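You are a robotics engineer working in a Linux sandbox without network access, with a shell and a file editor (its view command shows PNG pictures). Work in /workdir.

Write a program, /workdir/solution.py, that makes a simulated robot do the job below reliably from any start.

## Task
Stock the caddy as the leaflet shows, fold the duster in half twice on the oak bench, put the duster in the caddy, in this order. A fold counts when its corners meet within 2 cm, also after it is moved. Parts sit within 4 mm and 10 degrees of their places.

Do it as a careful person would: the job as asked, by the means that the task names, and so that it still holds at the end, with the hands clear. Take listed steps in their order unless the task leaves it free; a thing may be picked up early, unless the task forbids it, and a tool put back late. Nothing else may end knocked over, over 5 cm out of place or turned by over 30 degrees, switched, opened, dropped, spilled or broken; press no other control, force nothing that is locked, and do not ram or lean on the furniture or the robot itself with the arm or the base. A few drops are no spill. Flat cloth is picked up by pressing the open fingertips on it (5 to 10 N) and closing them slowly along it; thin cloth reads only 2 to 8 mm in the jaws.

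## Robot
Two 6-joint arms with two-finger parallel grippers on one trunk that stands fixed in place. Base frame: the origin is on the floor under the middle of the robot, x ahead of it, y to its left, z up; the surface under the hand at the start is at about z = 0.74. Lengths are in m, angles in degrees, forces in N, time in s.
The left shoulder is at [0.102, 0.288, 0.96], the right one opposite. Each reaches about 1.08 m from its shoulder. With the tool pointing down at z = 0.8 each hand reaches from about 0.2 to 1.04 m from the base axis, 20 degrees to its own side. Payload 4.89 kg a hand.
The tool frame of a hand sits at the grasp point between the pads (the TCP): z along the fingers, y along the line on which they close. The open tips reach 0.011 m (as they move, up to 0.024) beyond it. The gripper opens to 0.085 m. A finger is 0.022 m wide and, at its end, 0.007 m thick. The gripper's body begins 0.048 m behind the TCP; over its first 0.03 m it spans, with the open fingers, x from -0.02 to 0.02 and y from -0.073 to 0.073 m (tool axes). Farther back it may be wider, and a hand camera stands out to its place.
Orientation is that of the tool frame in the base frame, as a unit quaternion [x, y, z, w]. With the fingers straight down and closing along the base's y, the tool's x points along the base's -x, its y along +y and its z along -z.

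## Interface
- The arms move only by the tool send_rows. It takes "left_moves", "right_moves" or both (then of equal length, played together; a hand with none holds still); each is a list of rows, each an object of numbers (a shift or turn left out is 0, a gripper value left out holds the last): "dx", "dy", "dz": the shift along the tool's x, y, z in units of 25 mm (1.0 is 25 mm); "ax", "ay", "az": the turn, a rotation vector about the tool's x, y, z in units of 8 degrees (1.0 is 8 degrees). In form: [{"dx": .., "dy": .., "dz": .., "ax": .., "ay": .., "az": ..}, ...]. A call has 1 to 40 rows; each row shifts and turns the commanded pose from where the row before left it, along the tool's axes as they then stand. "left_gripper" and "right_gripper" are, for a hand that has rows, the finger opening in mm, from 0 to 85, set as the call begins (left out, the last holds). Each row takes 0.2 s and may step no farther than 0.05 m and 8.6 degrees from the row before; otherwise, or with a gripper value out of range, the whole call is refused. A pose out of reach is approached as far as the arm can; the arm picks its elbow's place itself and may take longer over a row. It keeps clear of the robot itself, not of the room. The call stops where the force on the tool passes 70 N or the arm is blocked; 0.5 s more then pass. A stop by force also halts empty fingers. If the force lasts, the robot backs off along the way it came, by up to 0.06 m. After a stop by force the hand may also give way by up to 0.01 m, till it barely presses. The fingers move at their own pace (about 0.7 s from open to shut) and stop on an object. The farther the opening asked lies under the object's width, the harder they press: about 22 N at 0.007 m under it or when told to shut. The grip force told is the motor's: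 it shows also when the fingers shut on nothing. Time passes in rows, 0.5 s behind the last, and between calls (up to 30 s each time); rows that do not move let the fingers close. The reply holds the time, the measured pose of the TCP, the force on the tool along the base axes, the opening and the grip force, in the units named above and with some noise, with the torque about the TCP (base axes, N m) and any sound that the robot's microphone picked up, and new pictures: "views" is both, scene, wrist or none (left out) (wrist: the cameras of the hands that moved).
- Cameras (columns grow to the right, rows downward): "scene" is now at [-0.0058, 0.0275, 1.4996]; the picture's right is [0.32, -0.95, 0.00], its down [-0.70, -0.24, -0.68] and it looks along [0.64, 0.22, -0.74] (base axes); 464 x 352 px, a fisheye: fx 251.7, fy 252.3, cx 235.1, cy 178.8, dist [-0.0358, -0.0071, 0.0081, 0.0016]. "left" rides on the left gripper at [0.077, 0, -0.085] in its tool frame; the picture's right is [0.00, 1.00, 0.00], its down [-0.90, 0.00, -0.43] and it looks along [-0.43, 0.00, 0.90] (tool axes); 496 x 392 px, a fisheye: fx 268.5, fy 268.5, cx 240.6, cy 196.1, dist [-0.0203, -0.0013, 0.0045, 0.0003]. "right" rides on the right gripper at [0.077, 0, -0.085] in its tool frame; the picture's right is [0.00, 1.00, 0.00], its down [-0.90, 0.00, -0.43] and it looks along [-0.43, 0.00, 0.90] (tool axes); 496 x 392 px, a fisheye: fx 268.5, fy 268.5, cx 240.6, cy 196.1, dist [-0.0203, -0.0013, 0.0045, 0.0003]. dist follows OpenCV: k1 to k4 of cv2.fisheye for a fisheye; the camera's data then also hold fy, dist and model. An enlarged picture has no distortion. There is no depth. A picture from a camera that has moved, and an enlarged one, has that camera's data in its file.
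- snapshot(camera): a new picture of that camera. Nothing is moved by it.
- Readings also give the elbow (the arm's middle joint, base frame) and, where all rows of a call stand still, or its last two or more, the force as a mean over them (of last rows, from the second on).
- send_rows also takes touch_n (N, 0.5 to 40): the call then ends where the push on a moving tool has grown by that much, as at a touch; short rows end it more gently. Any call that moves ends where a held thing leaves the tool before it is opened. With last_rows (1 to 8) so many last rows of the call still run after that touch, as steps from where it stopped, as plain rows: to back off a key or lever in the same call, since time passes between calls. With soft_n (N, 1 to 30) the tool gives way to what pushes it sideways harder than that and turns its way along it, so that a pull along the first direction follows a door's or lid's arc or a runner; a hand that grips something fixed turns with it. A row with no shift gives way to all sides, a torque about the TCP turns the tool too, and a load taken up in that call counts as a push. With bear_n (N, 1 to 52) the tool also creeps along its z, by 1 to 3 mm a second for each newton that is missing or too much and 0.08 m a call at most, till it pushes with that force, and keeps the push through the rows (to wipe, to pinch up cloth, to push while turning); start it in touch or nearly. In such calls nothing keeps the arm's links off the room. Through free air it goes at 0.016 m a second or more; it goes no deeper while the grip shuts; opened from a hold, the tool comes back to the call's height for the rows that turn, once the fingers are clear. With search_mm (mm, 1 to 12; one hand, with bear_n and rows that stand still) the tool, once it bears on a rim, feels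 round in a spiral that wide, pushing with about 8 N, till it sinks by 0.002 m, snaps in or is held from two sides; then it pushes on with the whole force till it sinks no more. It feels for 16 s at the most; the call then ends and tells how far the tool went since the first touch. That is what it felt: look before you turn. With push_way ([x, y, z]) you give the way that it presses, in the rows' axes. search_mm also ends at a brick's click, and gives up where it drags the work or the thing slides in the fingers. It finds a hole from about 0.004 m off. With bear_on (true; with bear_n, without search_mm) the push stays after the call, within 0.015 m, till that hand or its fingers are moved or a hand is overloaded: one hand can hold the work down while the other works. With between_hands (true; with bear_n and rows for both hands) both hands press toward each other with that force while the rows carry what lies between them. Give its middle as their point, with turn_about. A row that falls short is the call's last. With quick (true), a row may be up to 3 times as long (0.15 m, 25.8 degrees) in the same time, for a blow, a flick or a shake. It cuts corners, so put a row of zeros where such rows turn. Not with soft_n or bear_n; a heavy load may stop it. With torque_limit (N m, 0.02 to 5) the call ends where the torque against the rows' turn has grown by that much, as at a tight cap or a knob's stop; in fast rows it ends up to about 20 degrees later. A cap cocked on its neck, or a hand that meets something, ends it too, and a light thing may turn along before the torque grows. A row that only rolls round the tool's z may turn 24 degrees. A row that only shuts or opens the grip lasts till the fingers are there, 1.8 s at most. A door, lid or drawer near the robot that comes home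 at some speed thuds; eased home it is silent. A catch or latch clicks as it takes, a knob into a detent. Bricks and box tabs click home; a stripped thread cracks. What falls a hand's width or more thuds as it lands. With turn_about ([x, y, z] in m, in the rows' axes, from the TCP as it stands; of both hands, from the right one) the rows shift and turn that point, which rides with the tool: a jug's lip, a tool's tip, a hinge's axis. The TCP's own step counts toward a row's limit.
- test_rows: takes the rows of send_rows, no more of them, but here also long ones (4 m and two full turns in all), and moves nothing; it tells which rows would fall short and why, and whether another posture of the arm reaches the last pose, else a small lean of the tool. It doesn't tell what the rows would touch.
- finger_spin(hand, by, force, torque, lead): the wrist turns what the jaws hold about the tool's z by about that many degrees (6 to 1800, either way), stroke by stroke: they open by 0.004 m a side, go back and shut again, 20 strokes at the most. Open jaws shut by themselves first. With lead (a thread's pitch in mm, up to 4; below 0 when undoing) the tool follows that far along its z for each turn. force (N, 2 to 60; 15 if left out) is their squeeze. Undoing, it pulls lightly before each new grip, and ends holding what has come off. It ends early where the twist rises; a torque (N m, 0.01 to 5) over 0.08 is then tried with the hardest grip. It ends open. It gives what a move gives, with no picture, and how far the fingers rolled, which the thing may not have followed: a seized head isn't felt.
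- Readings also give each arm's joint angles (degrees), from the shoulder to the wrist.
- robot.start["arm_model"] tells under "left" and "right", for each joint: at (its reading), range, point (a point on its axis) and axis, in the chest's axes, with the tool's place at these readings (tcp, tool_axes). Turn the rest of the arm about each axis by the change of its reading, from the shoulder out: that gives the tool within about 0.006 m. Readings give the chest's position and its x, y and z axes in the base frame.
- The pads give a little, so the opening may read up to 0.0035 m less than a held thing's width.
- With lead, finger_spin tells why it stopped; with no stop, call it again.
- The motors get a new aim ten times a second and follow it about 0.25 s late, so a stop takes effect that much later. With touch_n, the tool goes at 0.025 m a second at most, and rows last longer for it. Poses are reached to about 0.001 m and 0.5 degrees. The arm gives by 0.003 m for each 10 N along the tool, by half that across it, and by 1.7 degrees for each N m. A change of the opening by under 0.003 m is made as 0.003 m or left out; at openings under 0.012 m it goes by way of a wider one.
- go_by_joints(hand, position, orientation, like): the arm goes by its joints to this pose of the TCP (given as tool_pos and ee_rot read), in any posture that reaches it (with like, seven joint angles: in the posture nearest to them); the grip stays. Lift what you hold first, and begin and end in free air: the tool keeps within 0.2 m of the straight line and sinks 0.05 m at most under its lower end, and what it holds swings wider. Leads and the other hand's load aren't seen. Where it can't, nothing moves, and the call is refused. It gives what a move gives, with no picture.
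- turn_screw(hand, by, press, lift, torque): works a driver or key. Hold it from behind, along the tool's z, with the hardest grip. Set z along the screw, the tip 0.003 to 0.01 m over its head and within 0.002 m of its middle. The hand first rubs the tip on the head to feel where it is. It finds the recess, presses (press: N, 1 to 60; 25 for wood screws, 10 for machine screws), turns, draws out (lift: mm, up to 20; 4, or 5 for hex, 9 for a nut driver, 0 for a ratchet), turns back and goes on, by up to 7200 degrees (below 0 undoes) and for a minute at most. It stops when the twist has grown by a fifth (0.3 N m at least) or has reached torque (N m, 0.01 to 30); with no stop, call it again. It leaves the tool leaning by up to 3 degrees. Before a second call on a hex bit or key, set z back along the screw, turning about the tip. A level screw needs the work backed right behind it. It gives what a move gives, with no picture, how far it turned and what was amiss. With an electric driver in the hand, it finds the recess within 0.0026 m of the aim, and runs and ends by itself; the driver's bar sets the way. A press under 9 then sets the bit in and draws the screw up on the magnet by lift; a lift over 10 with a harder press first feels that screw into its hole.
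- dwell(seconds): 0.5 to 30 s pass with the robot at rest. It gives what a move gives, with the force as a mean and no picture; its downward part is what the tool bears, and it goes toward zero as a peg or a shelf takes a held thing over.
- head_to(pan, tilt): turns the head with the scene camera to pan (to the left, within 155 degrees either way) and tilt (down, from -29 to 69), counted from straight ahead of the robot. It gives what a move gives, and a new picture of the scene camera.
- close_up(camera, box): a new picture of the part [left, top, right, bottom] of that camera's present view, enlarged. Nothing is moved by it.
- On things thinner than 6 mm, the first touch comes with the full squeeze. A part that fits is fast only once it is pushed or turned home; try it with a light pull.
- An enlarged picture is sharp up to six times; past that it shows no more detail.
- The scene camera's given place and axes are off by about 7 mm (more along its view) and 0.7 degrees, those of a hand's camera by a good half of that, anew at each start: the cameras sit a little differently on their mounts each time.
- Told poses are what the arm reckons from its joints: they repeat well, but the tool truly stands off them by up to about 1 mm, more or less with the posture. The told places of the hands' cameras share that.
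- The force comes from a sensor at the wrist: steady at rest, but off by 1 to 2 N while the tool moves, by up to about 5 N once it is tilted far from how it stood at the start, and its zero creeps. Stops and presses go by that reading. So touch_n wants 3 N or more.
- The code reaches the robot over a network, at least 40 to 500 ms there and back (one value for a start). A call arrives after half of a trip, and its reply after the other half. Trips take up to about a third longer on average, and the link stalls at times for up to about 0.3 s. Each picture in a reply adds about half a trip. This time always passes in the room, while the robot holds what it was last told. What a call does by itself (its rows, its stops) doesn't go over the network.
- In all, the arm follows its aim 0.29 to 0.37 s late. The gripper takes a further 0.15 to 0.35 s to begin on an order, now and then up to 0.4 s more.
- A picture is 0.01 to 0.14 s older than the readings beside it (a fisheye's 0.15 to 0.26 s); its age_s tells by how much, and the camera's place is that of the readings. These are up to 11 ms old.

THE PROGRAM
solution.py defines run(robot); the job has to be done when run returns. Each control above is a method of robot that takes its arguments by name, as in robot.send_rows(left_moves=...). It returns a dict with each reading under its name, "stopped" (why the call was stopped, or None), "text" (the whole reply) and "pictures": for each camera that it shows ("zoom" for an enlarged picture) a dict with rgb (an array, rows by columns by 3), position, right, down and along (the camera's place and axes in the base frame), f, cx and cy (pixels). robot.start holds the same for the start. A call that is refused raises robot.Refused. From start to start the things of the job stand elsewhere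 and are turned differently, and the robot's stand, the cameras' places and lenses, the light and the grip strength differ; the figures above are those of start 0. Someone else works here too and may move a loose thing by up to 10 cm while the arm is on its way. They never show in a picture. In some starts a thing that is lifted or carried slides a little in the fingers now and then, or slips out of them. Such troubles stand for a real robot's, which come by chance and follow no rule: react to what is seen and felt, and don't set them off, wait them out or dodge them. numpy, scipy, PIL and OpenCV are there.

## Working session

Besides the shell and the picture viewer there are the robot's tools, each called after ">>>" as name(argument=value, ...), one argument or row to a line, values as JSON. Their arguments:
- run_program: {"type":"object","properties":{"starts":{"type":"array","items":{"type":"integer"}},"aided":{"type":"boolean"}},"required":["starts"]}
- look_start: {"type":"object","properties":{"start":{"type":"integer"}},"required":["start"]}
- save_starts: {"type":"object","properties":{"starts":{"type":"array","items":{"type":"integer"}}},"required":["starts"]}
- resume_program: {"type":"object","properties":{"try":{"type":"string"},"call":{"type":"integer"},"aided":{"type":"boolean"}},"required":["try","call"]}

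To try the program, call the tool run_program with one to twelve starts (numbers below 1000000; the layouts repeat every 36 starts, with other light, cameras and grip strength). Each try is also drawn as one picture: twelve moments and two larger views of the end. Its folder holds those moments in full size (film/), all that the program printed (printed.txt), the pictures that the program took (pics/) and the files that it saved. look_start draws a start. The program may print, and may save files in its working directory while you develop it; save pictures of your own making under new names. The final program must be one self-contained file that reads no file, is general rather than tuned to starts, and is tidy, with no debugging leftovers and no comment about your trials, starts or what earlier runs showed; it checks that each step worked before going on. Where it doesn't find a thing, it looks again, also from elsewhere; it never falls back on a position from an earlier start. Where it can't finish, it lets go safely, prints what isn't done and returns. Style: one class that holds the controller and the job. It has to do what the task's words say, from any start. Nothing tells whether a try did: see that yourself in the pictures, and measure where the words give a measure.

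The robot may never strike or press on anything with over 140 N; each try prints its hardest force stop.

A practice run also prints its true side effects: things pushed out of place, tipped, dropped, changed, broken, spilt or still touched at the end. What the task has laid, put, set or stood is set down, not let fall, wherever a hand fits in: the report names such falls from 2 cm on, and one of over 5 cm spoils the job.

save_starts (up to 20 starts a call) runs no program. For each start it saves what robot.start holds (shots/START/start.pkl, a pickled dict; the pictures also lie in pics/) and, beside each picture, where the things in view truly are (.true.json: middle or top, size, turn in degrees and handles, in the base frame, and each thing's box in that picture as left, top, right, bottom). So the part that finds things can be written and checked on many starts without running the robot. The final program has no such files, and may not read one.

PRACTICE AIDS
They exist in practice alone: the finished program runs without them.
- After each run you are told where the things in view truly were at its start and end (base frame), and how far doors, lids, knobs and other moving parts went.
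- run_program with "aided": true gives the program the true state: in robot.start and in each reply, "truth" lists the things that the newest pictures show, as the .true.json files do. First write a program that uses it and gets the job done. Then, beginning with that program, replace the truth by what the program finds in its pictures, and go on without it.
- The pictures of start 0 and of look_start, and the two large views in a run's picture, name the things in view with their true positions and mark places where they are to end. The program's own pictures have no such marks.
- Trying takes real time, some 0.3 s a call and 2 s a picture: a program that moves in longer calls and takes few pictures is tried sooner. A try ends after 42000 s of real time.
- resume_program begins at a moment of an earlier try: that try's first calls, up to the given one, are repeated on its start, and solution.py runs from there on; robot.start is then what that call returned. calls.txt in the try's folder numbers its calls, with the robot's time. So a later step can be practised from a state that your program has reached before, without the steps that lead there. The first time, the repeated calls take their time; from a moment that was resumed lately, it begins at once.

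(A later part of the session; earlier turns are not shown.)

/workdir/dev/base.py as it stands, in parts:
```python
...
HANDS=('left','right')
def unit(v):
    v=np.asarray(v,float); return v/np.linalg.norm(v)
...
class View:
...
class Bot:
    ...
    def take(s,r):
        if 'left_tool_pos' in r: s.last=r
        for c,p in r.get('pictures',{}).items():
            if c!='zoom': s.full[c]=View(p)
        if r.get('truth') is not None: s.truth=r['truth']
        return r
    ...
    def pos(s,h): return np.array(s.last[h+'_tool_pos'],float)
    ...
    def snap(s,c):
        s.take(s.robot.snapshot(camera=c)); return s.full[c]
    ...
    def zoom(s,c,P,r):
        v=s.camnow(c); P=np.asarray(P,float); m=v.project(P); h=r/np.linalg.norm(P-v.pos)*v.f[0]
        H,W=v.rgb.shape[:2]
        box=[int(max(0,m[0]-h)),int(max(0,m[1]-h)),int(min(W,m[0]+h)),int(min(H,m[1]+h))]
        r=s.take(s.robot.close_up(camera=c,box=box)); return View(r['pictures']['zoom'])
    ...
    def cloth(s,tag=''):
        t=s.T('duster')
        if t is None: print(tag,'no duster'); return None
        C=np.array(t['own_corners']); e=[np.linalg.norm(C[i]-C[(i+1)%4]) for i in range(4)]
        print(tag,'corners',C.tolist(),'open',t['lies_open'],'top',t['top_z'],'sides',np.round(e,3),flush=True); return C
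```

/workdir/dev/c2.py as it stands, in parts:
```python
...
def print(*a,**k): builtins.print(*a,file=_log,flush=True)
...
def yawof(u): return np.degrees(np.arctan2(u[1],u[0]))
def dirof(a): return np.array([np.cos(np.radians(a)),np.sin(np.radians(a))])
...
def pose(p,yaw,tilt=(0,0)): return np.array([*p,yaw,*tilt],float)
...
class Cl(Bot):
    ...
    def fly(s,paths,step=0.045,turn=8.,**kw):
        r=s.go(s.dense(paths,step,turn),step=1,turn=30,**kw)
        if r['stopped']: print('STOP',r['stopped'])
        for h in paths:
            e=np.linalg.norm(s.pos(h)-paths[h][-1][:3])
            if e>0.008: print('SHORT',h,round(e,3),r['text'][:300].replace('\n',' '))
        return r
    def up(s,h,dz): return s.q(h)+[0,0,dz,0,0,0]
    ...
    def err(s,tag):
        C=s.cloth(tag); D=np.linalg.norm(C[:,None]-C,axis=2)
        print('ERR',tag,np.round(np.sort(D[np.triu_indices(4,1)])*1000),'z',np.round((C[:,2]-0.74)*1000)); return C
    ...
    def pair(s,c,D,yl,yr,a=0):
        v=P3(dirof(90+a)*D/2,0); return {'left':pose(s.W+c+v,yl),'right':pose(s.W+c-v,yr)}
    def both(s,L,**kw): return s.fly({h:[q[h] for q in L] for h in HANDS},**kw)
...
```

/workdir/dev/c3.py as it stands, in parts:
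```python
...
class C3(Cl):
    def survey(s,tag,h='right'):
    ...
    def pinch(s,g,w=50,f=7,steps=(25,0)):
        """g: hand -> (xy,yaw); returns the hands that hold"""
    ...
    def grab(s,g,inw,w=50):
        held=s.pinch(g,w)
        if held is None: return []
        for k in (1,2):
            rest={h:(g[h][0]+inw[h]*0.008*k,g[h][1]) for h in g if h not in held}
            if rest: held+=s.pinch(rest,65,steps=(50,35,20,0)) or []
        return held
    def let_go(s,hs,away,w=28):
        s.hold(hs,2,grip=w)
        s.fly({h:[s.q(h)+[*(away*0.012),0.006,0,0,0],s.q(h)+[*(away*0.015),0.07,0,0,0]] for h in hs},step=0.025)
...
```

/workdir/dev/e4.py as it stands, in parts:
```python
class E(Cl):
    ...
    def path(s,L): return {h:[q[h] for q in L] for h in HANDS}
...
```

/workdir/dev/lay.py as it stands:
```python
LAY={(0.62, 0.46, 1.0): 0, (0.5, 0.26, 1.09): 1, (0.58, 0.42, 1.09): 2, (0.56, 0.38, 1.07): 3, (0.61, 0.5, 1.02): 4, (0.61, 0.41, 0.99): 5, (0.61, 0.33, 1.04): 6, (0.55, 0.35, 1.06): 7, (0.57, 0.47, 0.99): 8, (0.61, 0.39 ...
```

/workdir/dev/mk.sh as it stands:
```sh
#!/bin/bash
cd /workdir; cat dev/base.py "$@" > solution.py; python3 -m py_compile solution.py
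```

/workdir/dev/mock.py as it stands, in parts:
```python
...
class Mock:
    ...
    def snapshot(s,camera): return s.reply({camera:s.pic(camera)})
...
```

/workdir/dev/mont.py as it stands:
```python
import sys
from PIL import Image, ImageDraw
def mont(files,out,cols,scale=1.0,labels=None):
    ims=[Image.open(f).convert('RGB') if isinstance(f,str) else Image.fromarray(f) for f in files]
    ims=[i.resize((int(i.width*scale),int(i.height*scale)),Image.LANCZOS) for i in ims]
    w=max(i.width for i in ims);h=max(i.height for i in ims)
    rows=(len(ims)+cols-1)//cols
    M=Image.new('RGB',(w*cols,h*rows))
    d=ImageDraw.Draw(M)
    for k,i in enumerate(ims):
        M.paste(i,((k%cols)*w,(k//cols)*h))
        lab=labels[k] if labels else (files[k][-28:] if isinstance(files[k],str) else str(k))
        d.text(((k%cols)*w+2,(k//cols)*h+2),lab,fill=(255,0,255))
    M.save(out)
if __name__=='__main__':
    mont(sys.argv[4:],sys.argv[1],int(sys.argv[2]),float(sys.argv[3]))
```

View /tmp/m.png

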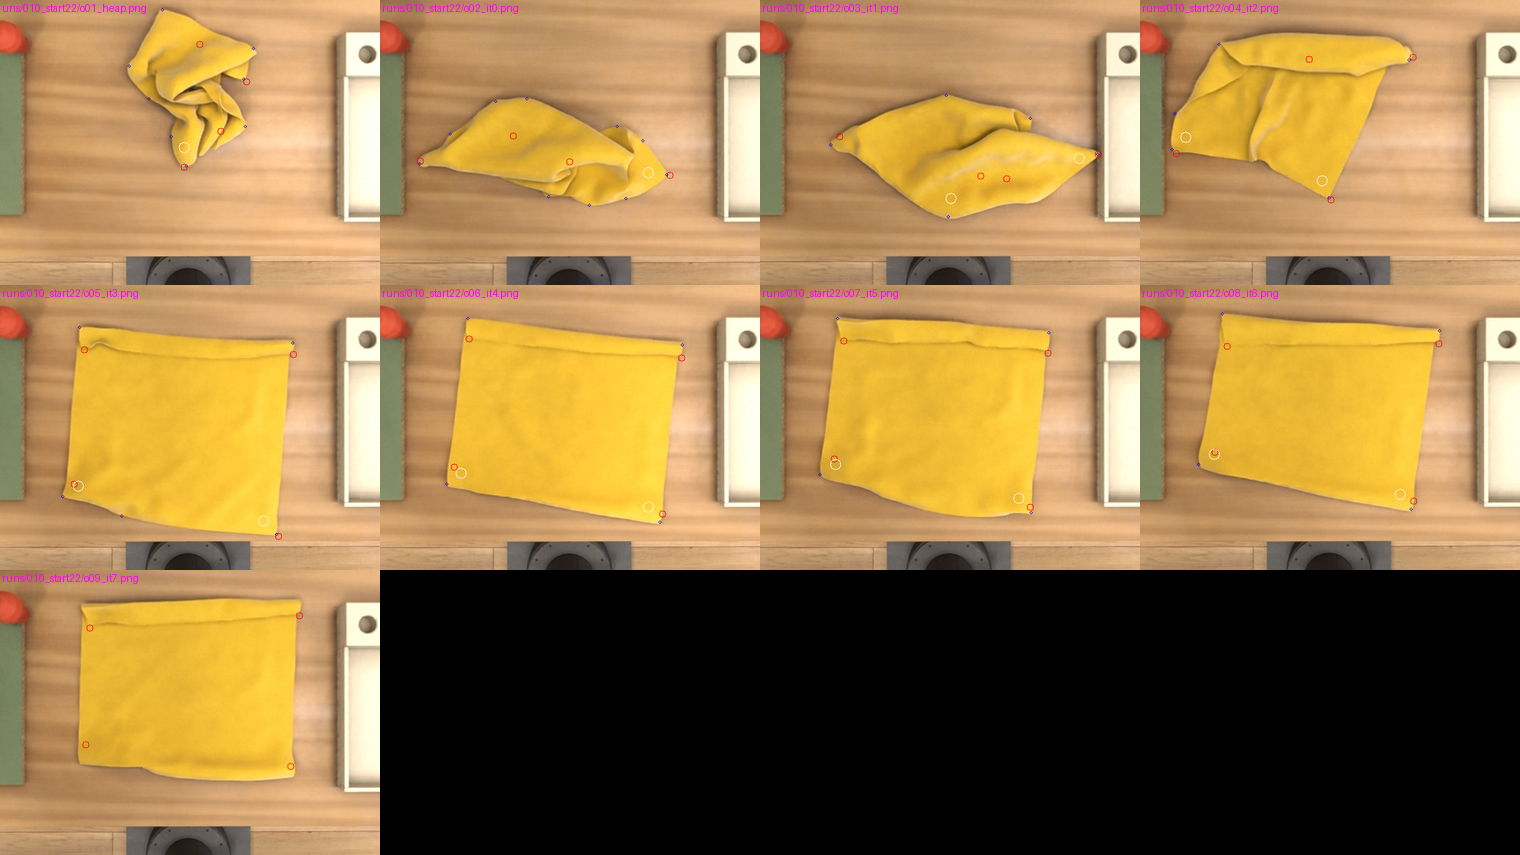

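```bash
cd /workdir; ls runs/010_start22/pics/*zoom.png | tr '\n' ' '; grep -E "^(hang|it)" runs/010_start22/log.txt | cut -c1-200 | awk 'NR%3!=0 || 1' | tail -16; python3 - <<'EOF'
import json,glob,sys
sys.path.insert(0,'dev')
from mont import mont
fs=[f for f in sorted(glob.glob('runs/010_start22/pics/*zoom.png')) if json.load(open(f[:-3]+'json'))['position'][2]>1.4]
mont(fs,'/tmp/m.png',3,0.9)
EOF
```

```text
runs/010_start22/pics/006_zoom.png runs/010_start22/pics/024_zoom.png runs/010_start22/pics/042_zoom.png runs/010_start22/pics/054_zoom.png runs/010_start22/pics/062_zoom.png runs/010_start22/pics/075_zoom.png runs/010_start22/pics/083_zoom.png runs/010_start22/pics/094_zoom.png runs/010_start22/pics/101_zoom.png runs/010_start22/pics/113_zoom.png runs/010_start22/pics/120_zoom.png runs/010_start22/pics/131_zoom.png runs/010_start22/pics/138_zoom.png runs/010_start22/pics/149_zoom.png runs/010_start22/pics/156_zoom.png it2 corners [[0.651, 0.031, 0.742], [0.512, 0.226, 0.741], [0.444, -0.001, 0.741], [0.654, -0.122, 0.747]] open 0.53 top 0.774 sides [0.239 0.237 0.242 0.153]
hang corners [[0.484, 0.171, 0.837], [0.388, 0.141, 1.078], [0.393, -0.153, 1.084], [0.502, -0.128, 0.824]] open 0.29 top 1.1 sides [0.261 0.294 0.283 0.3  ]
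hang corners [[0.415, 0.177, 0.821], [0.388, 0.141, 1.078], [0.393, -0.153, 1.084], [0.405, -0.137, 0.799]] open 0.11 top 1.1 sides [0.261 0.294 0.286 0.315]
it3 corners [[0.445, 0.17, 0.741], [0.643, 0.155, 0.749], [0.636, -0.152, 0.742], [0.368, -0.13, 0.741]] open 0.87 top 0.762 sides [0.199 0.307 0.269 0.31 ]
hang corners [[0.392, 0.145, 1.085], [0.41, 0.168, 0.838], [0.402, -0.137, 0.808], [0.392, -0.163, 1.087]] open 0.09 top 1.111 sides [0.249 0.307 0.28  0.308]
hang corners [[0.392, 0.145, 1.085], [0.41, 0.168, 0.838], [0.405, -0.137, 0.808], [0.392, -0.163, 1.087]] open 0.09 top 1.111 sides [0.249 0.307 0.281 0.308]
it4 corners [[0.659, 0.148, 0.743], [0.47, 0.17, 0.741], [0.401, -0.136, 0.741], [0.631, -0.164, 0.746]] open 0.83 top 0.756 sides [0.19  0.314 0.232 0.313]
hang corners [[0.472, 0.187, 0.869], [0.394, 0.149, 1.085], [0.397, -0.142, 1.065], [0.47, -0.116, 0.828]] open 0.27 top 1.102 sides [0.233 0.292 0.249 0.306]
hang corners [[0.39, 0.189, 0.856], [0.394, 0.149, 1.085], [0.395, -0.142, 1.065], [0.381, -0.115, 0.817]] open 0.16 top 1.102 sides [0.233 0.292 0.25  0.307]
it5 corners [[0.482, 0.17, 0.741], [0.656, 0.156, 0.746], [0.638, -0.144, 0.746], [0.411, -0.118, 0.741]] open 0.83 top 0.764 sides [0.175 0.301 0.229 0.297]
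hang corners [[0.384, 0.145, 1.073], [0.412, 0.181, 0.861], [0.406, -0.127, 0.817], [0.39, -0.161, 1.086]] open 0.09 top 1.115 sides [0.217 0.311 0.272 0.306]
hang corners [[0.384, 0.145, 1.073], [0.413, 0.181, 0.861], [0.405, -0.127, 0.817], [0.39, -0.161, 1.086]] open 0.1 top 1.115 sides [0.217 0.311 0.272 0.306]
it6 corners [[0.648, 0.151, 0.743], [0.492, 0.169, 0.741], [0.42, -0.123, 0.741], [0.652, -0.16, 0.749]] open 0.79 top 0.763 sides [0.157 0.301 0.235 0.311]
hang corners [[0.463, 0.165, 0.863], [0.393, 0.142, 1.088], [0.398, -0.158, 1.085], [0.463, -0.146, 0.847]] open 0.25 top 1.11 sides [0.237 0.3   0.247 0.311]
hang corners [[0.377, 0.165, 0.85], [0.393, 0.142, 1.088], [0.397, -0.158, 1.085], [0.38, -0.147, 0.838]] open 0.15 top 1.11 sides [0.24  0.3   0.248 0.312]
it7 corners [[0.481, 0.153, 0.741], [0.653, 0.147, 0.743], [0.67, -0.161, 0.748], [0.449, -0.148, 0.741]] open 0.8 top 0.768 sides [0.172 0.309 0.221 0.303]
```

View /tmp/m.png

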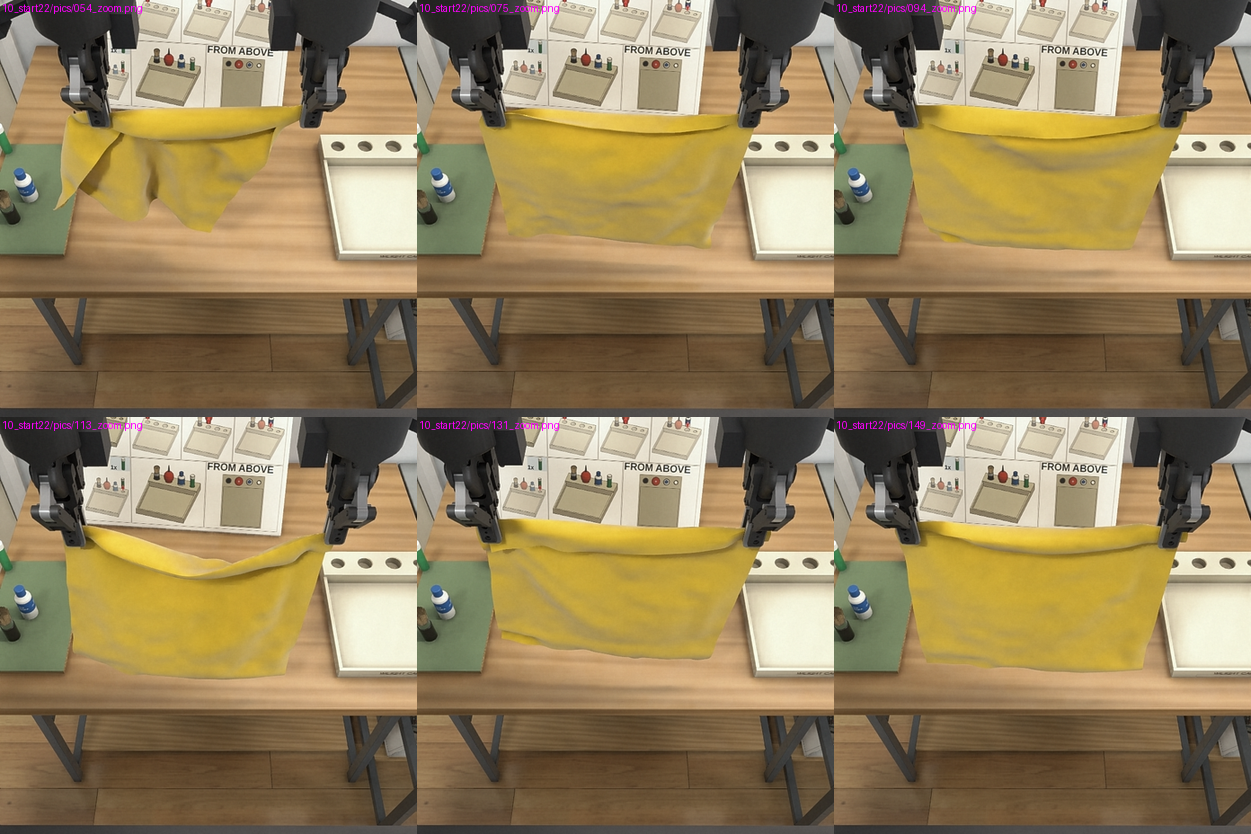

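```bash
cd /workdir; sed -n '58,100p' runs/010_start22/calls.txt | cut -c1-170; python3 - <<'EOF'
import pickle
s=pickle.load(open('/workdir/shots/0/start.pkl','rb'))
print(s.keys()); print(s['arm_model'])
EOF
```

```text
58 150.1 s send_rows
59 151.8 s send_rows
60 155.6 s send_rows
61 156.7 s send_rows
62 156.9 s close_up
63 163.7 s send_rows
64 165.4 s send_rows
65 168.1 s send_rows
66 174.4 s send_rows
67 175.7 s send_rows
68 178.6 s send_rows
69 180.3 s send_rows
70 181.4 s send_rows
71 181.6 s close_up
72 185.4 s send_rows
73 187.3 s send_rows
74 189.0 s send_rows
75 192.9 s send_rows
76 193.9 s send_rows
77 194.2 s close_up
78 201.1 s send_rows
79 202.9 s send_rows
80 205.4 s send_rows
81 207.9 s send_rows
82 209.2 s send_rows
83 212.1 s send_rows
84 213.7 s send_rows
85 214.8 s send_rows
86 217.9 s send_rows
87 218.1 s close_up
88 221.9 s send_rows
89 223.7 s send_rows
90 225.4 s send_rows
91 229.4 s send_rows
92 230.5 s send_rows
93 230.8 s close_up
94 237.5 s send_rows
95 239.4 s send_rows
96 242.1 s send_rows
97 244.6 s send_rows
98 245.8 s send_rows
99 248.7 s send_rows
100 250.6 s send_rows
dict_keys(['stopped', 'text', 'time_s', 'left_tool_pos', 'left_ee_rot', 'left_wrist_force', 'left_torque', 'left_grip_width', 'left_gripper_force', 'left_joint angles', 'left_elbow', 'right_tool_pos', 'right_ee_rot', 'right_wrist_force', 'right_torque', 'right_grip_width', 'right_gripper_force', 'right_joint angles', 'right_elbow', 'chest position', 'chest axes', 'head pan, tilt', 'pictures', 'arm_model'])
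{'left': {'at': [-17.55, 10.7, 0.0, 99.36, 110.11, 90.02, -17.54], 'range': [[-170.0, 170.0], [-95.0, 112.0], [0.0, 0.0], [2.0, 164.0], [-66.0, 273.0], [-170.0, 170.0], [-175.0, 175.0]], 'point': [[0.06, 0.42, 0.0], [0.1016, 0.2884, 0.0], [0.1016, 0.2884, 0.0], [0.1373, 0.4371, 0.4176], [0.4884, 0.5482, 0.2832], [0.5267, 0.4271, 0.2832], [0.6221, 0.4573, 0.1833]], 'axis': [[0.0, 0.0, -1.0], [-0.3016, 0.9534, 0.0], [0.0, 0.0, 0.0], [-0.3016, 0.9534, 0.0], [0.3016, -0.9534, 0.0], [0.9534, 0.3016, 0.001], [-0.0009, -0.0006, 1.0]], 'slides': [False, False, False, False, False, False, False], 'tcp': [0.6223, 0.4574, 0.0412], 'tool_axes': [[-1.0, -0.0003, -0.0009], [-0.0003, 1.0, 0.0006], [0.0009, 0.0006, -1.0]]}, 'right': {'at': [22.86, 14.57, 0.0, 82.94, 97.49, 89.99, 22.85], 'range': [[-170.0, 170.0], [-95.0, 112.0], [0.0, 0.0], [2.0, 164.0], [-66.0, 273.0], [-170.0, 170.0], [-175.0, 175.0]], 'point': [[0.06, -0.42, 0.0], [0.0064, -0.2928, 0.0], [0.0064, -0.2928, 0.0], [0.1558, -0.372, 0.4113], [0.5139, -0.221, 0.3601], [0.4646, -0.104, 0.3601], [0.5567, -0.0652, 0.2601]], 'axis': [[0.0, 0.0, 1.0], [-0.3885, 0.9215, 0.0], [0.0, 0.0, 0.0], [-0.3885, 0.9215, 0.0], [0.3885, -0.9215, 0.0], [-0.9215, -0.3885, 0.0003], [-0.0004, 0.0001, -1.0]], 'slides': [False, False, False, False, False, False, False], 'tcp': [0.5566, -0.0651, 0.1181], 'tool_axes': [[-1.0, -0.0002, 0.0004], [-0.0002, 1.0, 0.0001], [-0.0004, 0.0001, -1.0]]}}
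```

```bash
cd /workdir; cat > dev/e8.py <<'EOF'
def run(robot):
    s=C3(robot); s.W=W=np.array([0.528,0.0,0.74]); s.full['scene']=None
    s.take(robot.snapshot(camera='scene')); s.cloth('begin'); D=np.linalg.norm(s.pos('left')-s.pos('right'))
    s.both([s.pair([-0.1,0,0.45],D,-90,90)],still=2,views='wrist'); s.snap('scene'); s.cloth('up')
    s.both([s.pair([-0.1,0,z],D,-90,90) for z in (0.35,0.35,0.5,0.5,0.35,0.35,0.5,0.5,0.35,0.35,0.45)],step=0.15,quick=True,still=4,views='scene'); s.cloth('vshake')
    s.both([s.pair([-0.20,0,0.37],D,-90,90),s.pair([-0.20,0,0.14],D,-90,90)],still=2,views='scene'); s.cloth('below')
    s.both([s.pair([-0.15,0,0.08],D,-90,90),s.pair([-0.08,0,0.05],D,-90,90),s.pair([0.0,0,0.04],D,-90,90)],step=0.025,views='scene'); s.cloth('half')
    s.both([s.pair([0.125,0,0.032],D,-90,90)],step=0.025,views='scene'); s.cloth('laid')
    s.let_go(list(HANDS),np.array([1,0]))
    s.survey('end')
    C=s.cloth('end')
    for c in C: s.zoom('right',c,0.05)
EOF
bash dev/mk.sh dev/lay.py dev/c2.py dev/c3.py dev/e8.py; python3 dev/mock.py 0
```

```text
Traceback (most recent call last):
  File "/workdir/dev/mock.py", line 50, in <module>
    r=Mock(n); m.run(r); print('ok',n,'calls',r.calls,'sim',round(r.st['time_s']))
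               ~~~~~^^^
  File "/workdir/solution.py", line 341, in run
    s.both([s.pair([-0.1,0,z],D,-90,90) for z in (0.35,0.35,0.5,0.5,0.35,0.35,0.5,0.5,0.35,0.35,0.45)],step=0.15,quick=True,still=4,views='scene'); s.cloth('vshake')
    ~~~~~~^^^^^^^^^^^^^^^^^^^^^^^^^^^^^^^^^^^^^^^^^^^^^^^^^^^^^^^^^^^^^^^^^^^^^^^^^^^^^^^^^^^^^^^^^^^^^^^^^^^^^^^^^^^^^^^^^^^^^^^^^^^^^^^^^^^^^^^^
  File "/workdir/solution.py", line 194, in both
    def both(s,L,**kw): return s.fly({h:[q[h] for q in L] for h in HANDS},**kw)
                               ~~~~~^^^^^^^^^^^^^^^^^^^^^^^^^^^^^^^^^^^^^^^^^^^
  File "/workdir/solution.py", line 155, in fly
    r=s.go(s.dense(paths,step,turn),step=1,turn=30,**kw)
  File "/workdir/solution.py", line 81, in go
    r=s.take(s.robot.send_rows(**a,**kw))
             ~~~~~~~~~~~~~~~~~^^^^^^^^^^
  File "/workdir/dev/mock.py", line 36, in send_rows
    assert np.linalg.norm(d)<=0.05*k and (np.linalg.norm(w)<=8.6*k or (np.hypot(w[0],w[1])<1e-3 and abs(w[2])<24)),(d,w)
           ^^^^^^^^^^^^^^^^^^^^^^^^^^^^^^^^^^^^^^^^^^^^^^^^^^^^^^^^^^^^^^^^^^^^^^^^^^^^^^^^^^^^^^^^^^^^^^^^^^^^^^^
AssertionError: (array([ 0.  ,  0.  , -0.15]), array([0., 0., 0.]))
```

>>> resume_program(
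  try="010_start22",
  call=76,
  aided=true,
)

```text
start 22: the program ran to its end; ended at 223 s after 16 calls; force stops 0; side effects: none; picture: runs/011_start22/film.png
truly, at the start (base frame, m): stubby brush middle [0.493, 0.339, 0.786], turned 45.0 degrees; air puffer middle [0.668, 0.241, 0.795], turned -75.0 degrees; cleaner bottle middle [0.543, 0.32, 0.785], turned -101.0 degrees; swab tube middle [0.654, 0.387, 0.783], turned -114.0 degrees; duster middle [0.606, -0.007, 0.757], its own corners [[0.545, -0.045, 0.741], [0.492, 0.009, 0.744], [0.672, -0.014, 0.741], [0.618, -0.083, 0.746]], 25% lying open; oak bench top [0.678, -0.02, 0.74], turned -90.0 degrees; caddy top [0.521, -0.325, 0.746], turned -90.0 degrees; cleaning job board middle [0.548, 0.315, 0.744], turned -90.0 degrees; caddy middle [0.548, -0.325, 0.755], turned -90.0 degrees; leaflet middle [0.863, 0.05, 0.873], turned -95.0 degrees
truly, at the end (base frame, m): stubby brush middle [0.493, 0.339, 0.786], turned 45.0 degrees; air puffer middle [0.668, 0.241, 0.795], turned -75.0 degrees; cleaner bottle middle [0.543, 0.32, 0.785], turned -101.0 degrees; swab tube middle [0.654, 0.387, 0.783], turned -114.0 degrees; duster middle [0.543, 0.007, 0.742], its own corners [[0.659, 0.148, 0.743], [0.47, 0.17, 0.741], [0.401, -0.136, 0.741], [0.631, -0.164, 0.746]], 83% lying open; oak bench top [0.678, -0.02, 0.74], turned -90.0 degrees; caddy top [0.521, -0.325, 0.746], turned -90.0 degrees; cleaning job board middle [0.548, 0.315, 0.744], turned -90.0 degrees; leaflet middle [0.863, 0.05, 0.873], turned -95.0 degrees
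```

```bash
cd /workdir; cut -c1-200 runs/011_start22/log.txt; python3 dev/mont.py /tmp/m.png 4 0.75 $(ls runs/011_start22/pics/*.png | tail -12)
```

```text
begin corners [[0.659, 0.148, 0.743], [0.47, 0.17, 0.741], [0.401, -0.136, 0.741], [0.631, -0.164, 0.746]] open 0.83 top 0.756 sides [0.19  0.314 0.232 0.313]
up corners [[0.659, 0.148, 0.743], [0.47, 0.17, 0.741], [0.401, -0.136, 0.741], [0.631, -0.164, 0.746]] open 0.83 top 0.756 sides [0.19  0.314 0.232 0.313]
vshake corners [[0.659, 0.148, 0.743], [0.47, 0.17, 0.741], [0.401, -0.136, 0.741], [0.631, -0.164, 0.746]] open 0.83 top 0.756 sides [0.19  0.314 0.232 0.313]
below corners [[0.659, 0.148, 0.743], [0.47, 0.17, 0.741], [0.401, -0.136, 0.741], [0.631, -0.164, 0.746]] open 0.83 top 0.756 sides [0.19  0.314 0.232 0.313]
half corners [[0.659, 0.148, 0.743], [0.47, 0.17, 0.741], [0.401, -0.136, 0.741], [0.631, -0.164, 0.746]] open 0.83 top 0.756 sides [0.19  0.314 0.232 0.313]
laid corners [[0.659, 0.148, 0.743], [0.47, 0.17, 0.741], [0.401, -0.136, 0.741], [0.631, -0.164, 0.746]] open 0.83 top 0.756 sides [0.19  0.314 0.232 0.313]
end corners [[0.659, 0.148, 0.743], [0.47, 0.17, 0.741], [0.401, -0.136, 0.741], [0.631, -0.164, 0.746]] open 0.83 top 0.756 sides [0.19  0.314 0.232 0.313]
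  area 0.0827 t 220.1 real 24
end corners [[0.659, 0.148, 0.743], [0.47, 0.17, 0.741], [0.401, -0.136, 0.741], [0.631, -0.164, 0.746]] open 0.83 top 0.756 sides [0.19  0.314 0.232 0.313]
```

View /tmp/m.png

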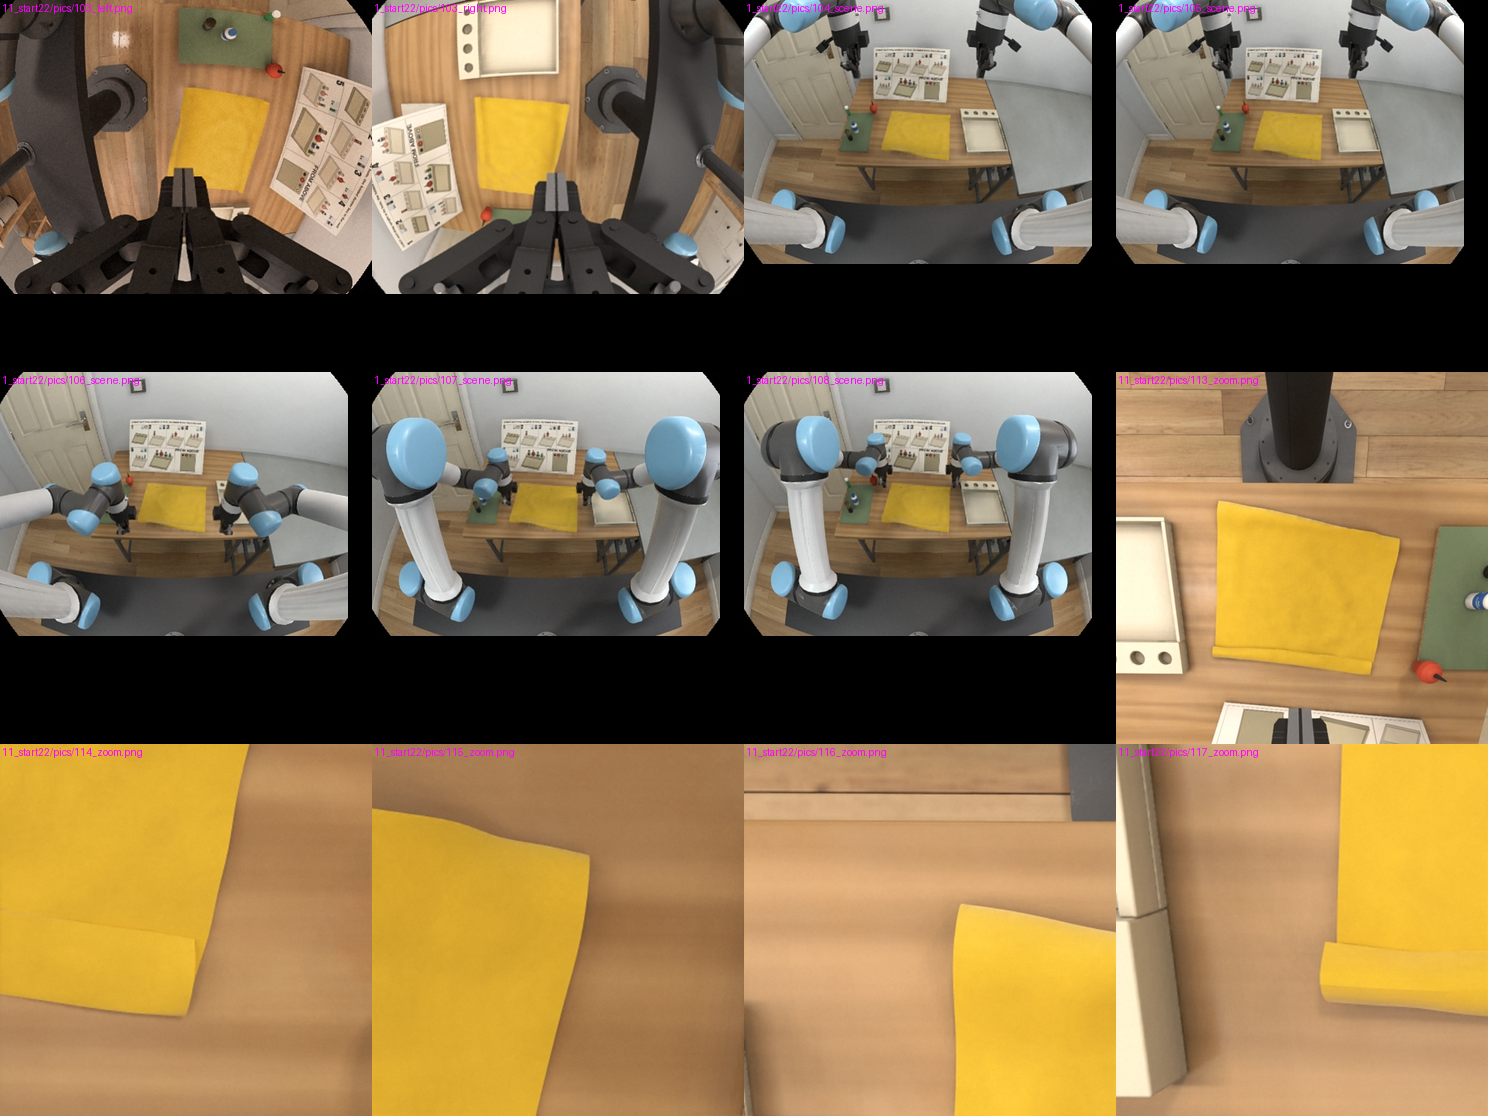

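```bash
cd /workdir; cat > dev/e8.py <<'EOF'
def run(robot):
    s=C3(robot); s.W=W=np.array([0.528,0.0,0.74]); s.full={'left':View(dict(position=[0,0,0],right=[1,0,0],down=[0,1,0],along=[0,0,1],f=1,cx=0,cy=0))}
    s.snap('scene'); s.snap('right'); s.snap('left'); s.cloth('begin')
    s.grab({'left':(np.array([0.462,0.16]),-99),'right':(np.array([0.41,-0.115]),81)},{'left':np.array([1,0]),'right':np.array([1,0])})
    D=0.282
    s.both([{h:s.up(h,0.12) for h in HANDS},s.pair([-0.1,0,0.42],D,-90,90)],still=2); s.snap('scene'); s.cloth('up')
    s.zoom('left',W+[-0.1,0.1,0.15],0.1); s.zoom('right',W+[-0.1,-0.1,0.15],0.1)
    s.both([s.pair([-0.1,0,z],D,-90,90) for z in (0.36,0.36,0.5,0.5,0.36,0.36,0.5,0.5,0.36,0.36,0.42)],step=0.145,quick=True,still=4,views='scene'); s.cloth('vshake')
    s.both([s.pair([-0.20,0,0.37],D,-90,90),s.pair([-0.20,0,0.14],D,-90,90)],still=2,views='scene'); s.cloth('below')
    s.both([s.pair([-0.15,0,0.08],D,-90,90),s.pair([-0.08,0,0.05],D,-90,90),s.pair([0.0,0,0.04],D,-90,90)],step=0.025,views='scene'); s.cloth('half')
    s.both([s.pair([0.125,0,0.032],D,-90,90)],step=0.025,views='scene'); s.cloth('laid')
    s.let_go(list(HANDS),np.array([1,0]))
    s.survey('end')
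EOF
bash dev/mk.sh dev/lay.py dev/c2.py dev/c3.py dev/e8.py; python3 dev/mock.py 0
```

```text
ok 0 calls 21 sim 32
```

>>> resume_program(
  try="010_start22",
  call=76,
  aided=true,
)

```text
start 22: the program ran to its end; ended at 234 s after 21 calls; force stops 0; side effects: none; picture: runs/012_start22/film.png
truly, at the start (base frame, m): stubby brush middle [0.493, 0.339, 0.786], turned 45.0 degrees; air puffer middle [0.668, 0.241, 0.795], turned -75.0 degrees; cleaner bottle middle [0.543, 0.32, 0.785], turned -101.0 degrees; swab tube middle [0.654, 0.387, 0.783], turned -114.0 degrees; duster middle [0.606, -0.007, 0.757], its own corners [[0.545, -0.045, 0.741], [0.492, 0.009, 0.744], [0.672, -0.014, 0.741], [0.618, -0.083, 0.746]], 25% lying open; oak bench top [0.678, -0.02, 0.74], turned -90.0 degrees; caddy top [0.521, -0.325, 0.746], turned -90.0 degrees; cleaning job board middle [0.548, 0.315, 0.744], turned -90.0 degrees; caddy middle [0.548, -0.325, 0.755], turned -90.0 degrees; leaflet middle [0.863, 0.05, 0.873], turned -95.0 degrees
truly, at the end (base frame, m): stubby brush middle [0.493, 0.339, 0.786], turned 45.0 degrees; air puffer middle [0.668, 0.241, 0.795], turned -75.0 degrees; cleaner bottle middle [0.543, 0.32, 0.785], turned -101.0 degrees; swab tube middle [0.654, 0.387, 0.783], turned -114.0 degrees; duster middle [0.566, 0.002, 0.742], its own corners [[0.419, 0.162, 0.741], [0.665, 0.149, 0.754], [0.673, -0.161, 0.746], [0.409, -0.152, 0.741]], 91% lying open; oak bench top [0.678, -0.02, 0.74], turned -90.0 degrees; caddy top [0.521, -0.325, 0.746], turned -90.0 degrees; cleaning job board middle [0.548, 0.315, 0.744], turned -90.0 degrees; leaflet middle [0.863, 0.05, 0.873], turned -95.0 degrees
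```

```bash
cd /workdir; cut -c1-200 runs/012_start22/log.txt; python3 dev/mont.py /tmp/m.png 4 0.75 $(ls runs/012_start22/pics/*.png | tail -8)
```

```text
begin corners [[0.659, 0.148, 0.743], [0.47, 0.17, 0.741], [0.401, -0.136, 0.741], [0.631, -0.164, 0.746]] open 0.83 top 0.756 sides [0.19  0.314 0.232 0.313]
PINCH w 50 {'left': (0.0112, 0.7618), 'right': (0.0132, 0.7615)}
up corners [[0.448, 0.165, 0.902], [0.429, 0.151, 1.135], [0.432, -0.16, 1.135], [0.46, -0.145, 0.89]] open 0.13 top 1.153 sides [0.234 0.311 0.247 0.31 ]
vshake corners [[0.441, 0.164, 0.902], [0.428, 0.15, 1.135], [0.434, -0.16, 1.135], [0.443, -0.146, 0.887]] open 0.11 top 1.153 sides [0.234 0.31  0.249 0.31 ]
below corners [[0.341, 0.165, 0.622], [0.328, 0.151, 0.855], [0.333, -0.161, 0.855], [0.333, -0.146, 0.607]] open 0.1 top 0.873 sides [0.234 0.312 0.248 0.311]
half corners [[0.363, 0.158, 0.684], [0.528, 0.149, 0.757], [0.534, -0.161, 0.754], [0.356, -0.153, 0.678]] open 0.62 top 0.774 sides [0.181 0.31  0.194 0.311]
laid corners [[0.419, 0.162, 0.741], [0.652, 0.15, 0.748], [0.658, -0.16, 0.748], [0.409, -0.152, 0.741]] open 0.8 top 0.769 sides [0.233 0.31  0.249 0.314]
end corners [[0.419, 0.162, 0.741], [0.665, 0.149, 0.754], [0.673, -0.161, 0.746], [0.409, -0.152, 0.741]] open 0.91 top 0.757 sides [0.247 0.31  0.264 0.314]
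  area 0.0918 t 233.4 real 103
```

View /tmp/m.png

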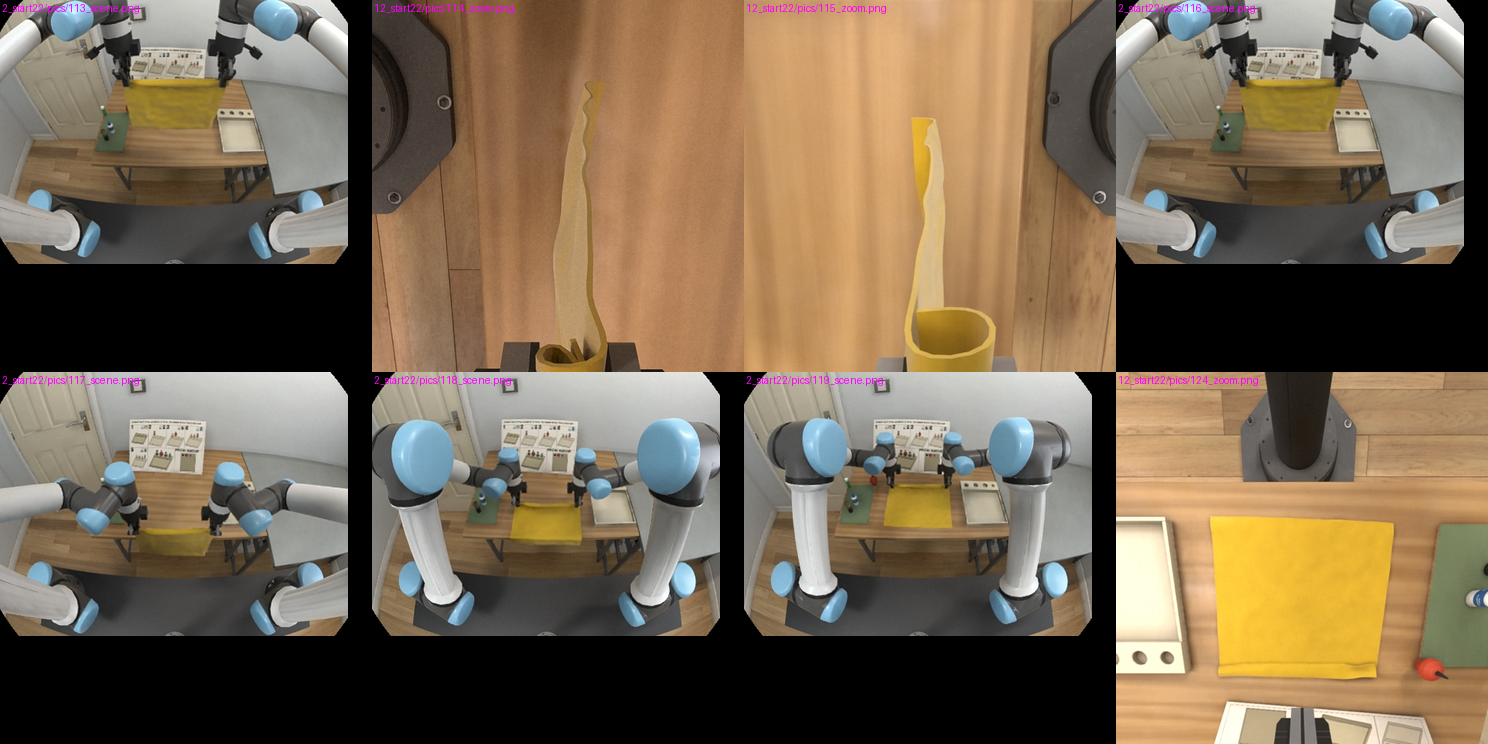

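```bash
cd /workdir; tail -3 runs/012_start22/calls.txt
cat > dev/e9.py <<'EOF'
def run(robot):
    s=C3(robot); s.W=W=np.array([0.528,0.0,0.74]); s.full={}
    s.snap('scene'); s.snap('right'); C=s.cloth('begin')
    nl,nr=C[0,:2],C[3,:2]; v=unit(nl-nr); f=np.array([v[1],-v[0]]); ml,mr=nl+f*0.155,nr+f*0.155; e=yawof(-v)
    held=s.grab({'left':(ml-v*0.018,e),'right':(mr+v*0.018,e+180)},{'left':-v*0,'right':v*0})
    D=np.linalg.norm(ml-mr)-0.038
    s.both([{h:s.up(h,0.18) for h in HANDS},s.pair([-0.1,0,0.21],D,-90,90)],step=0.025,still=2); s.snap('scene'); s.err('hang1')
    s.snap('left'); s.zoom('left',W+[-0.1,0.13,0.1],0.07); s.zoom('right',W+[-0.1,-0.13,0.1],0.07)
    s.both([s.pair([-0.195,0,0.19],D,-90,90),s.pair([-0.195,0,0.09],D,-90,90),s.pair([-0.15,0,0.05],D,-90,90),s.pair([-0.1,0,0.04],D,-90,90),s.pair([0.06,0,0.03],D,-90,90)],step=0.025,views='scene'); s.err('laid1')
    s.let_go(list(HANDS),np.array([1,0]),20)
    out,a,C=s.survey('fold1'); C=s.err('fold1')
    o=np.argsort(-C[:,1]); cl=C[o[:2],:2].mean(0); cr=C[o[2:],:2].mean(0)
    v=unit(cl-cr); a=yawof(v)-90; m=(cl+cr)/2+dirof(a)*0.075
    if not s.pinch({'right':(m,a)},50,f=9): return
    s.fly({'right':[s.up('right',0.17),pose(W+[-0.03,0.1,0.19],0)]},step=0.025,still=2); s.zoom('scene',s.pos('right')-[0,0,0.1],0.15); s.zoom('right',s.pos('right')-[0,0,0.1],0.12); s.err('hang2')
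    s.fly({'right':[pose(W+[-0.03,0.09,0.16],0),pose(W+[-0.03,0.02,0.125],0),pose(W+[-0.03,-0.11,0.031],0)]},step=0.02)
    s.let_go(['right'],np.array([0,-1]),24)
    out,a,C=s.survey('fold2'); C=s.err('fold2')
EOF
bash dev/mk.sh dev/lay.py dev/c2.py dev/c3.py dev/e9.py; python3 dev/mock.py 0
```

```text
95 232.3 s send_rows
96 233.4 s send_rows
97 233.6 s close_up
ok 0 calls 34 sim 66
```

>>> resume_program(
  try="012_start22",
  call=96,
  aided=true,
)

```text
start 22: the program ran to its end; ended at 301 s after 32 calls; force stops 0; side effects: none; picture: runs/013_start22/film.png
truly, at the start (base frame, m): stubby brush middle [0.493, 0.339, 0.786], turned 45.0 degrees; air puffer middle [0.668, 0.241, 0.795], turned -75.0 degrees; cleaner bottle middle [0.543, 0.32, 0.785], turned -101.0 degrees; swab tube middle [0.654, 0.387, 0.783], turned -114.0 degrees; duster middle [0.606, -0.007, 0.757], its own corners [[0.545, -0.045, 0.741], [0.492, 0.009, 0.744], [0.672, -0.014, 0.741], [0.618, -0.083, 0.746]], 25% lying open; oak bench top [0.678, -0.02, 0.74], turned -90.0 degrees; caddy top [0.521, -0.325, 0.746], turned -90.0 degrees; cleaning job board middle [0.548, 0.315, 0.744], turned -90.0 degrees; caddy middle [0.548, -0.325, 0.755], turned -90.0 degrees; leaflet middle [0.863, 0.05, 0.873], turned -95.0 degrees
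truly, at the end (base frame, m): stubby brush middle [0.493, 0.339, 0.786], turned 45.0 degrees; air puffer middle [0.668, 0.241, 0.795], turned -75.0 degrees; cleaner bottle middle [0.543, 0.32, 0.785], turned -101.0 degrees; swab tube middle [0.654, 0.387, 0.783], turned -114.0 degrees; duster middle [0.498, -0.043, 0.745], its own corners [[0.424, 0.033, 0.745], [0.434, 0.039, 0.745], [0.432, 0.035, 0.743], [0.427, 0.025, 0.743]], 27% lying open; oak bench top [0.678, -0.02, 0.74], turned -90.0 degrees; caddy top [0.521, -0.325, 0.746], turned -90.0 degrees; cleaning job board middle [0.548, 0.315, 0.744], turned -90.0 degrees; leaflet middle [0.863, 0.05, 0.873], turned -95.0 degrees
```

```bash
cd /workdir; grep -v corners runs/013_start22/log.txt | cut -c1-200 ; python3 dev/mont.py /tmp/m.png 4 0.75 $(ls runs/013_start22/pics/*zoom.png | tail -6) runs/013_start22/o*.png
```

```text
PINCH w 50 {'left': (0.0024, 0.7621), 'right': (0.0028, 0.7626)}
ERR hang1 [  4.  14. 312. 312. 314. 314.] z [46. 49. 51. 46.]
ERR laid1 [  3.   5. 314. 314. 316. 316.] z [2. 1. 1. 1.]
  area 0.0518 t 269.4 real 116
ERR fold1 [  3.   4. 314. 314. 316. 316.] z [2. 1. 1. 1.]
PINCH w 50 {'right': (0.0052, 0.7626)}
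ERR hang2 [ 2.  5.  6. 18. 19. 19.] z [26. 15. 14. 16.]
  area 0.0266 t 301.0 real 235
ERR fold2 [ 5.  8.  9. 11. 12. 16.] z [5. 5. 3. 3.]
```

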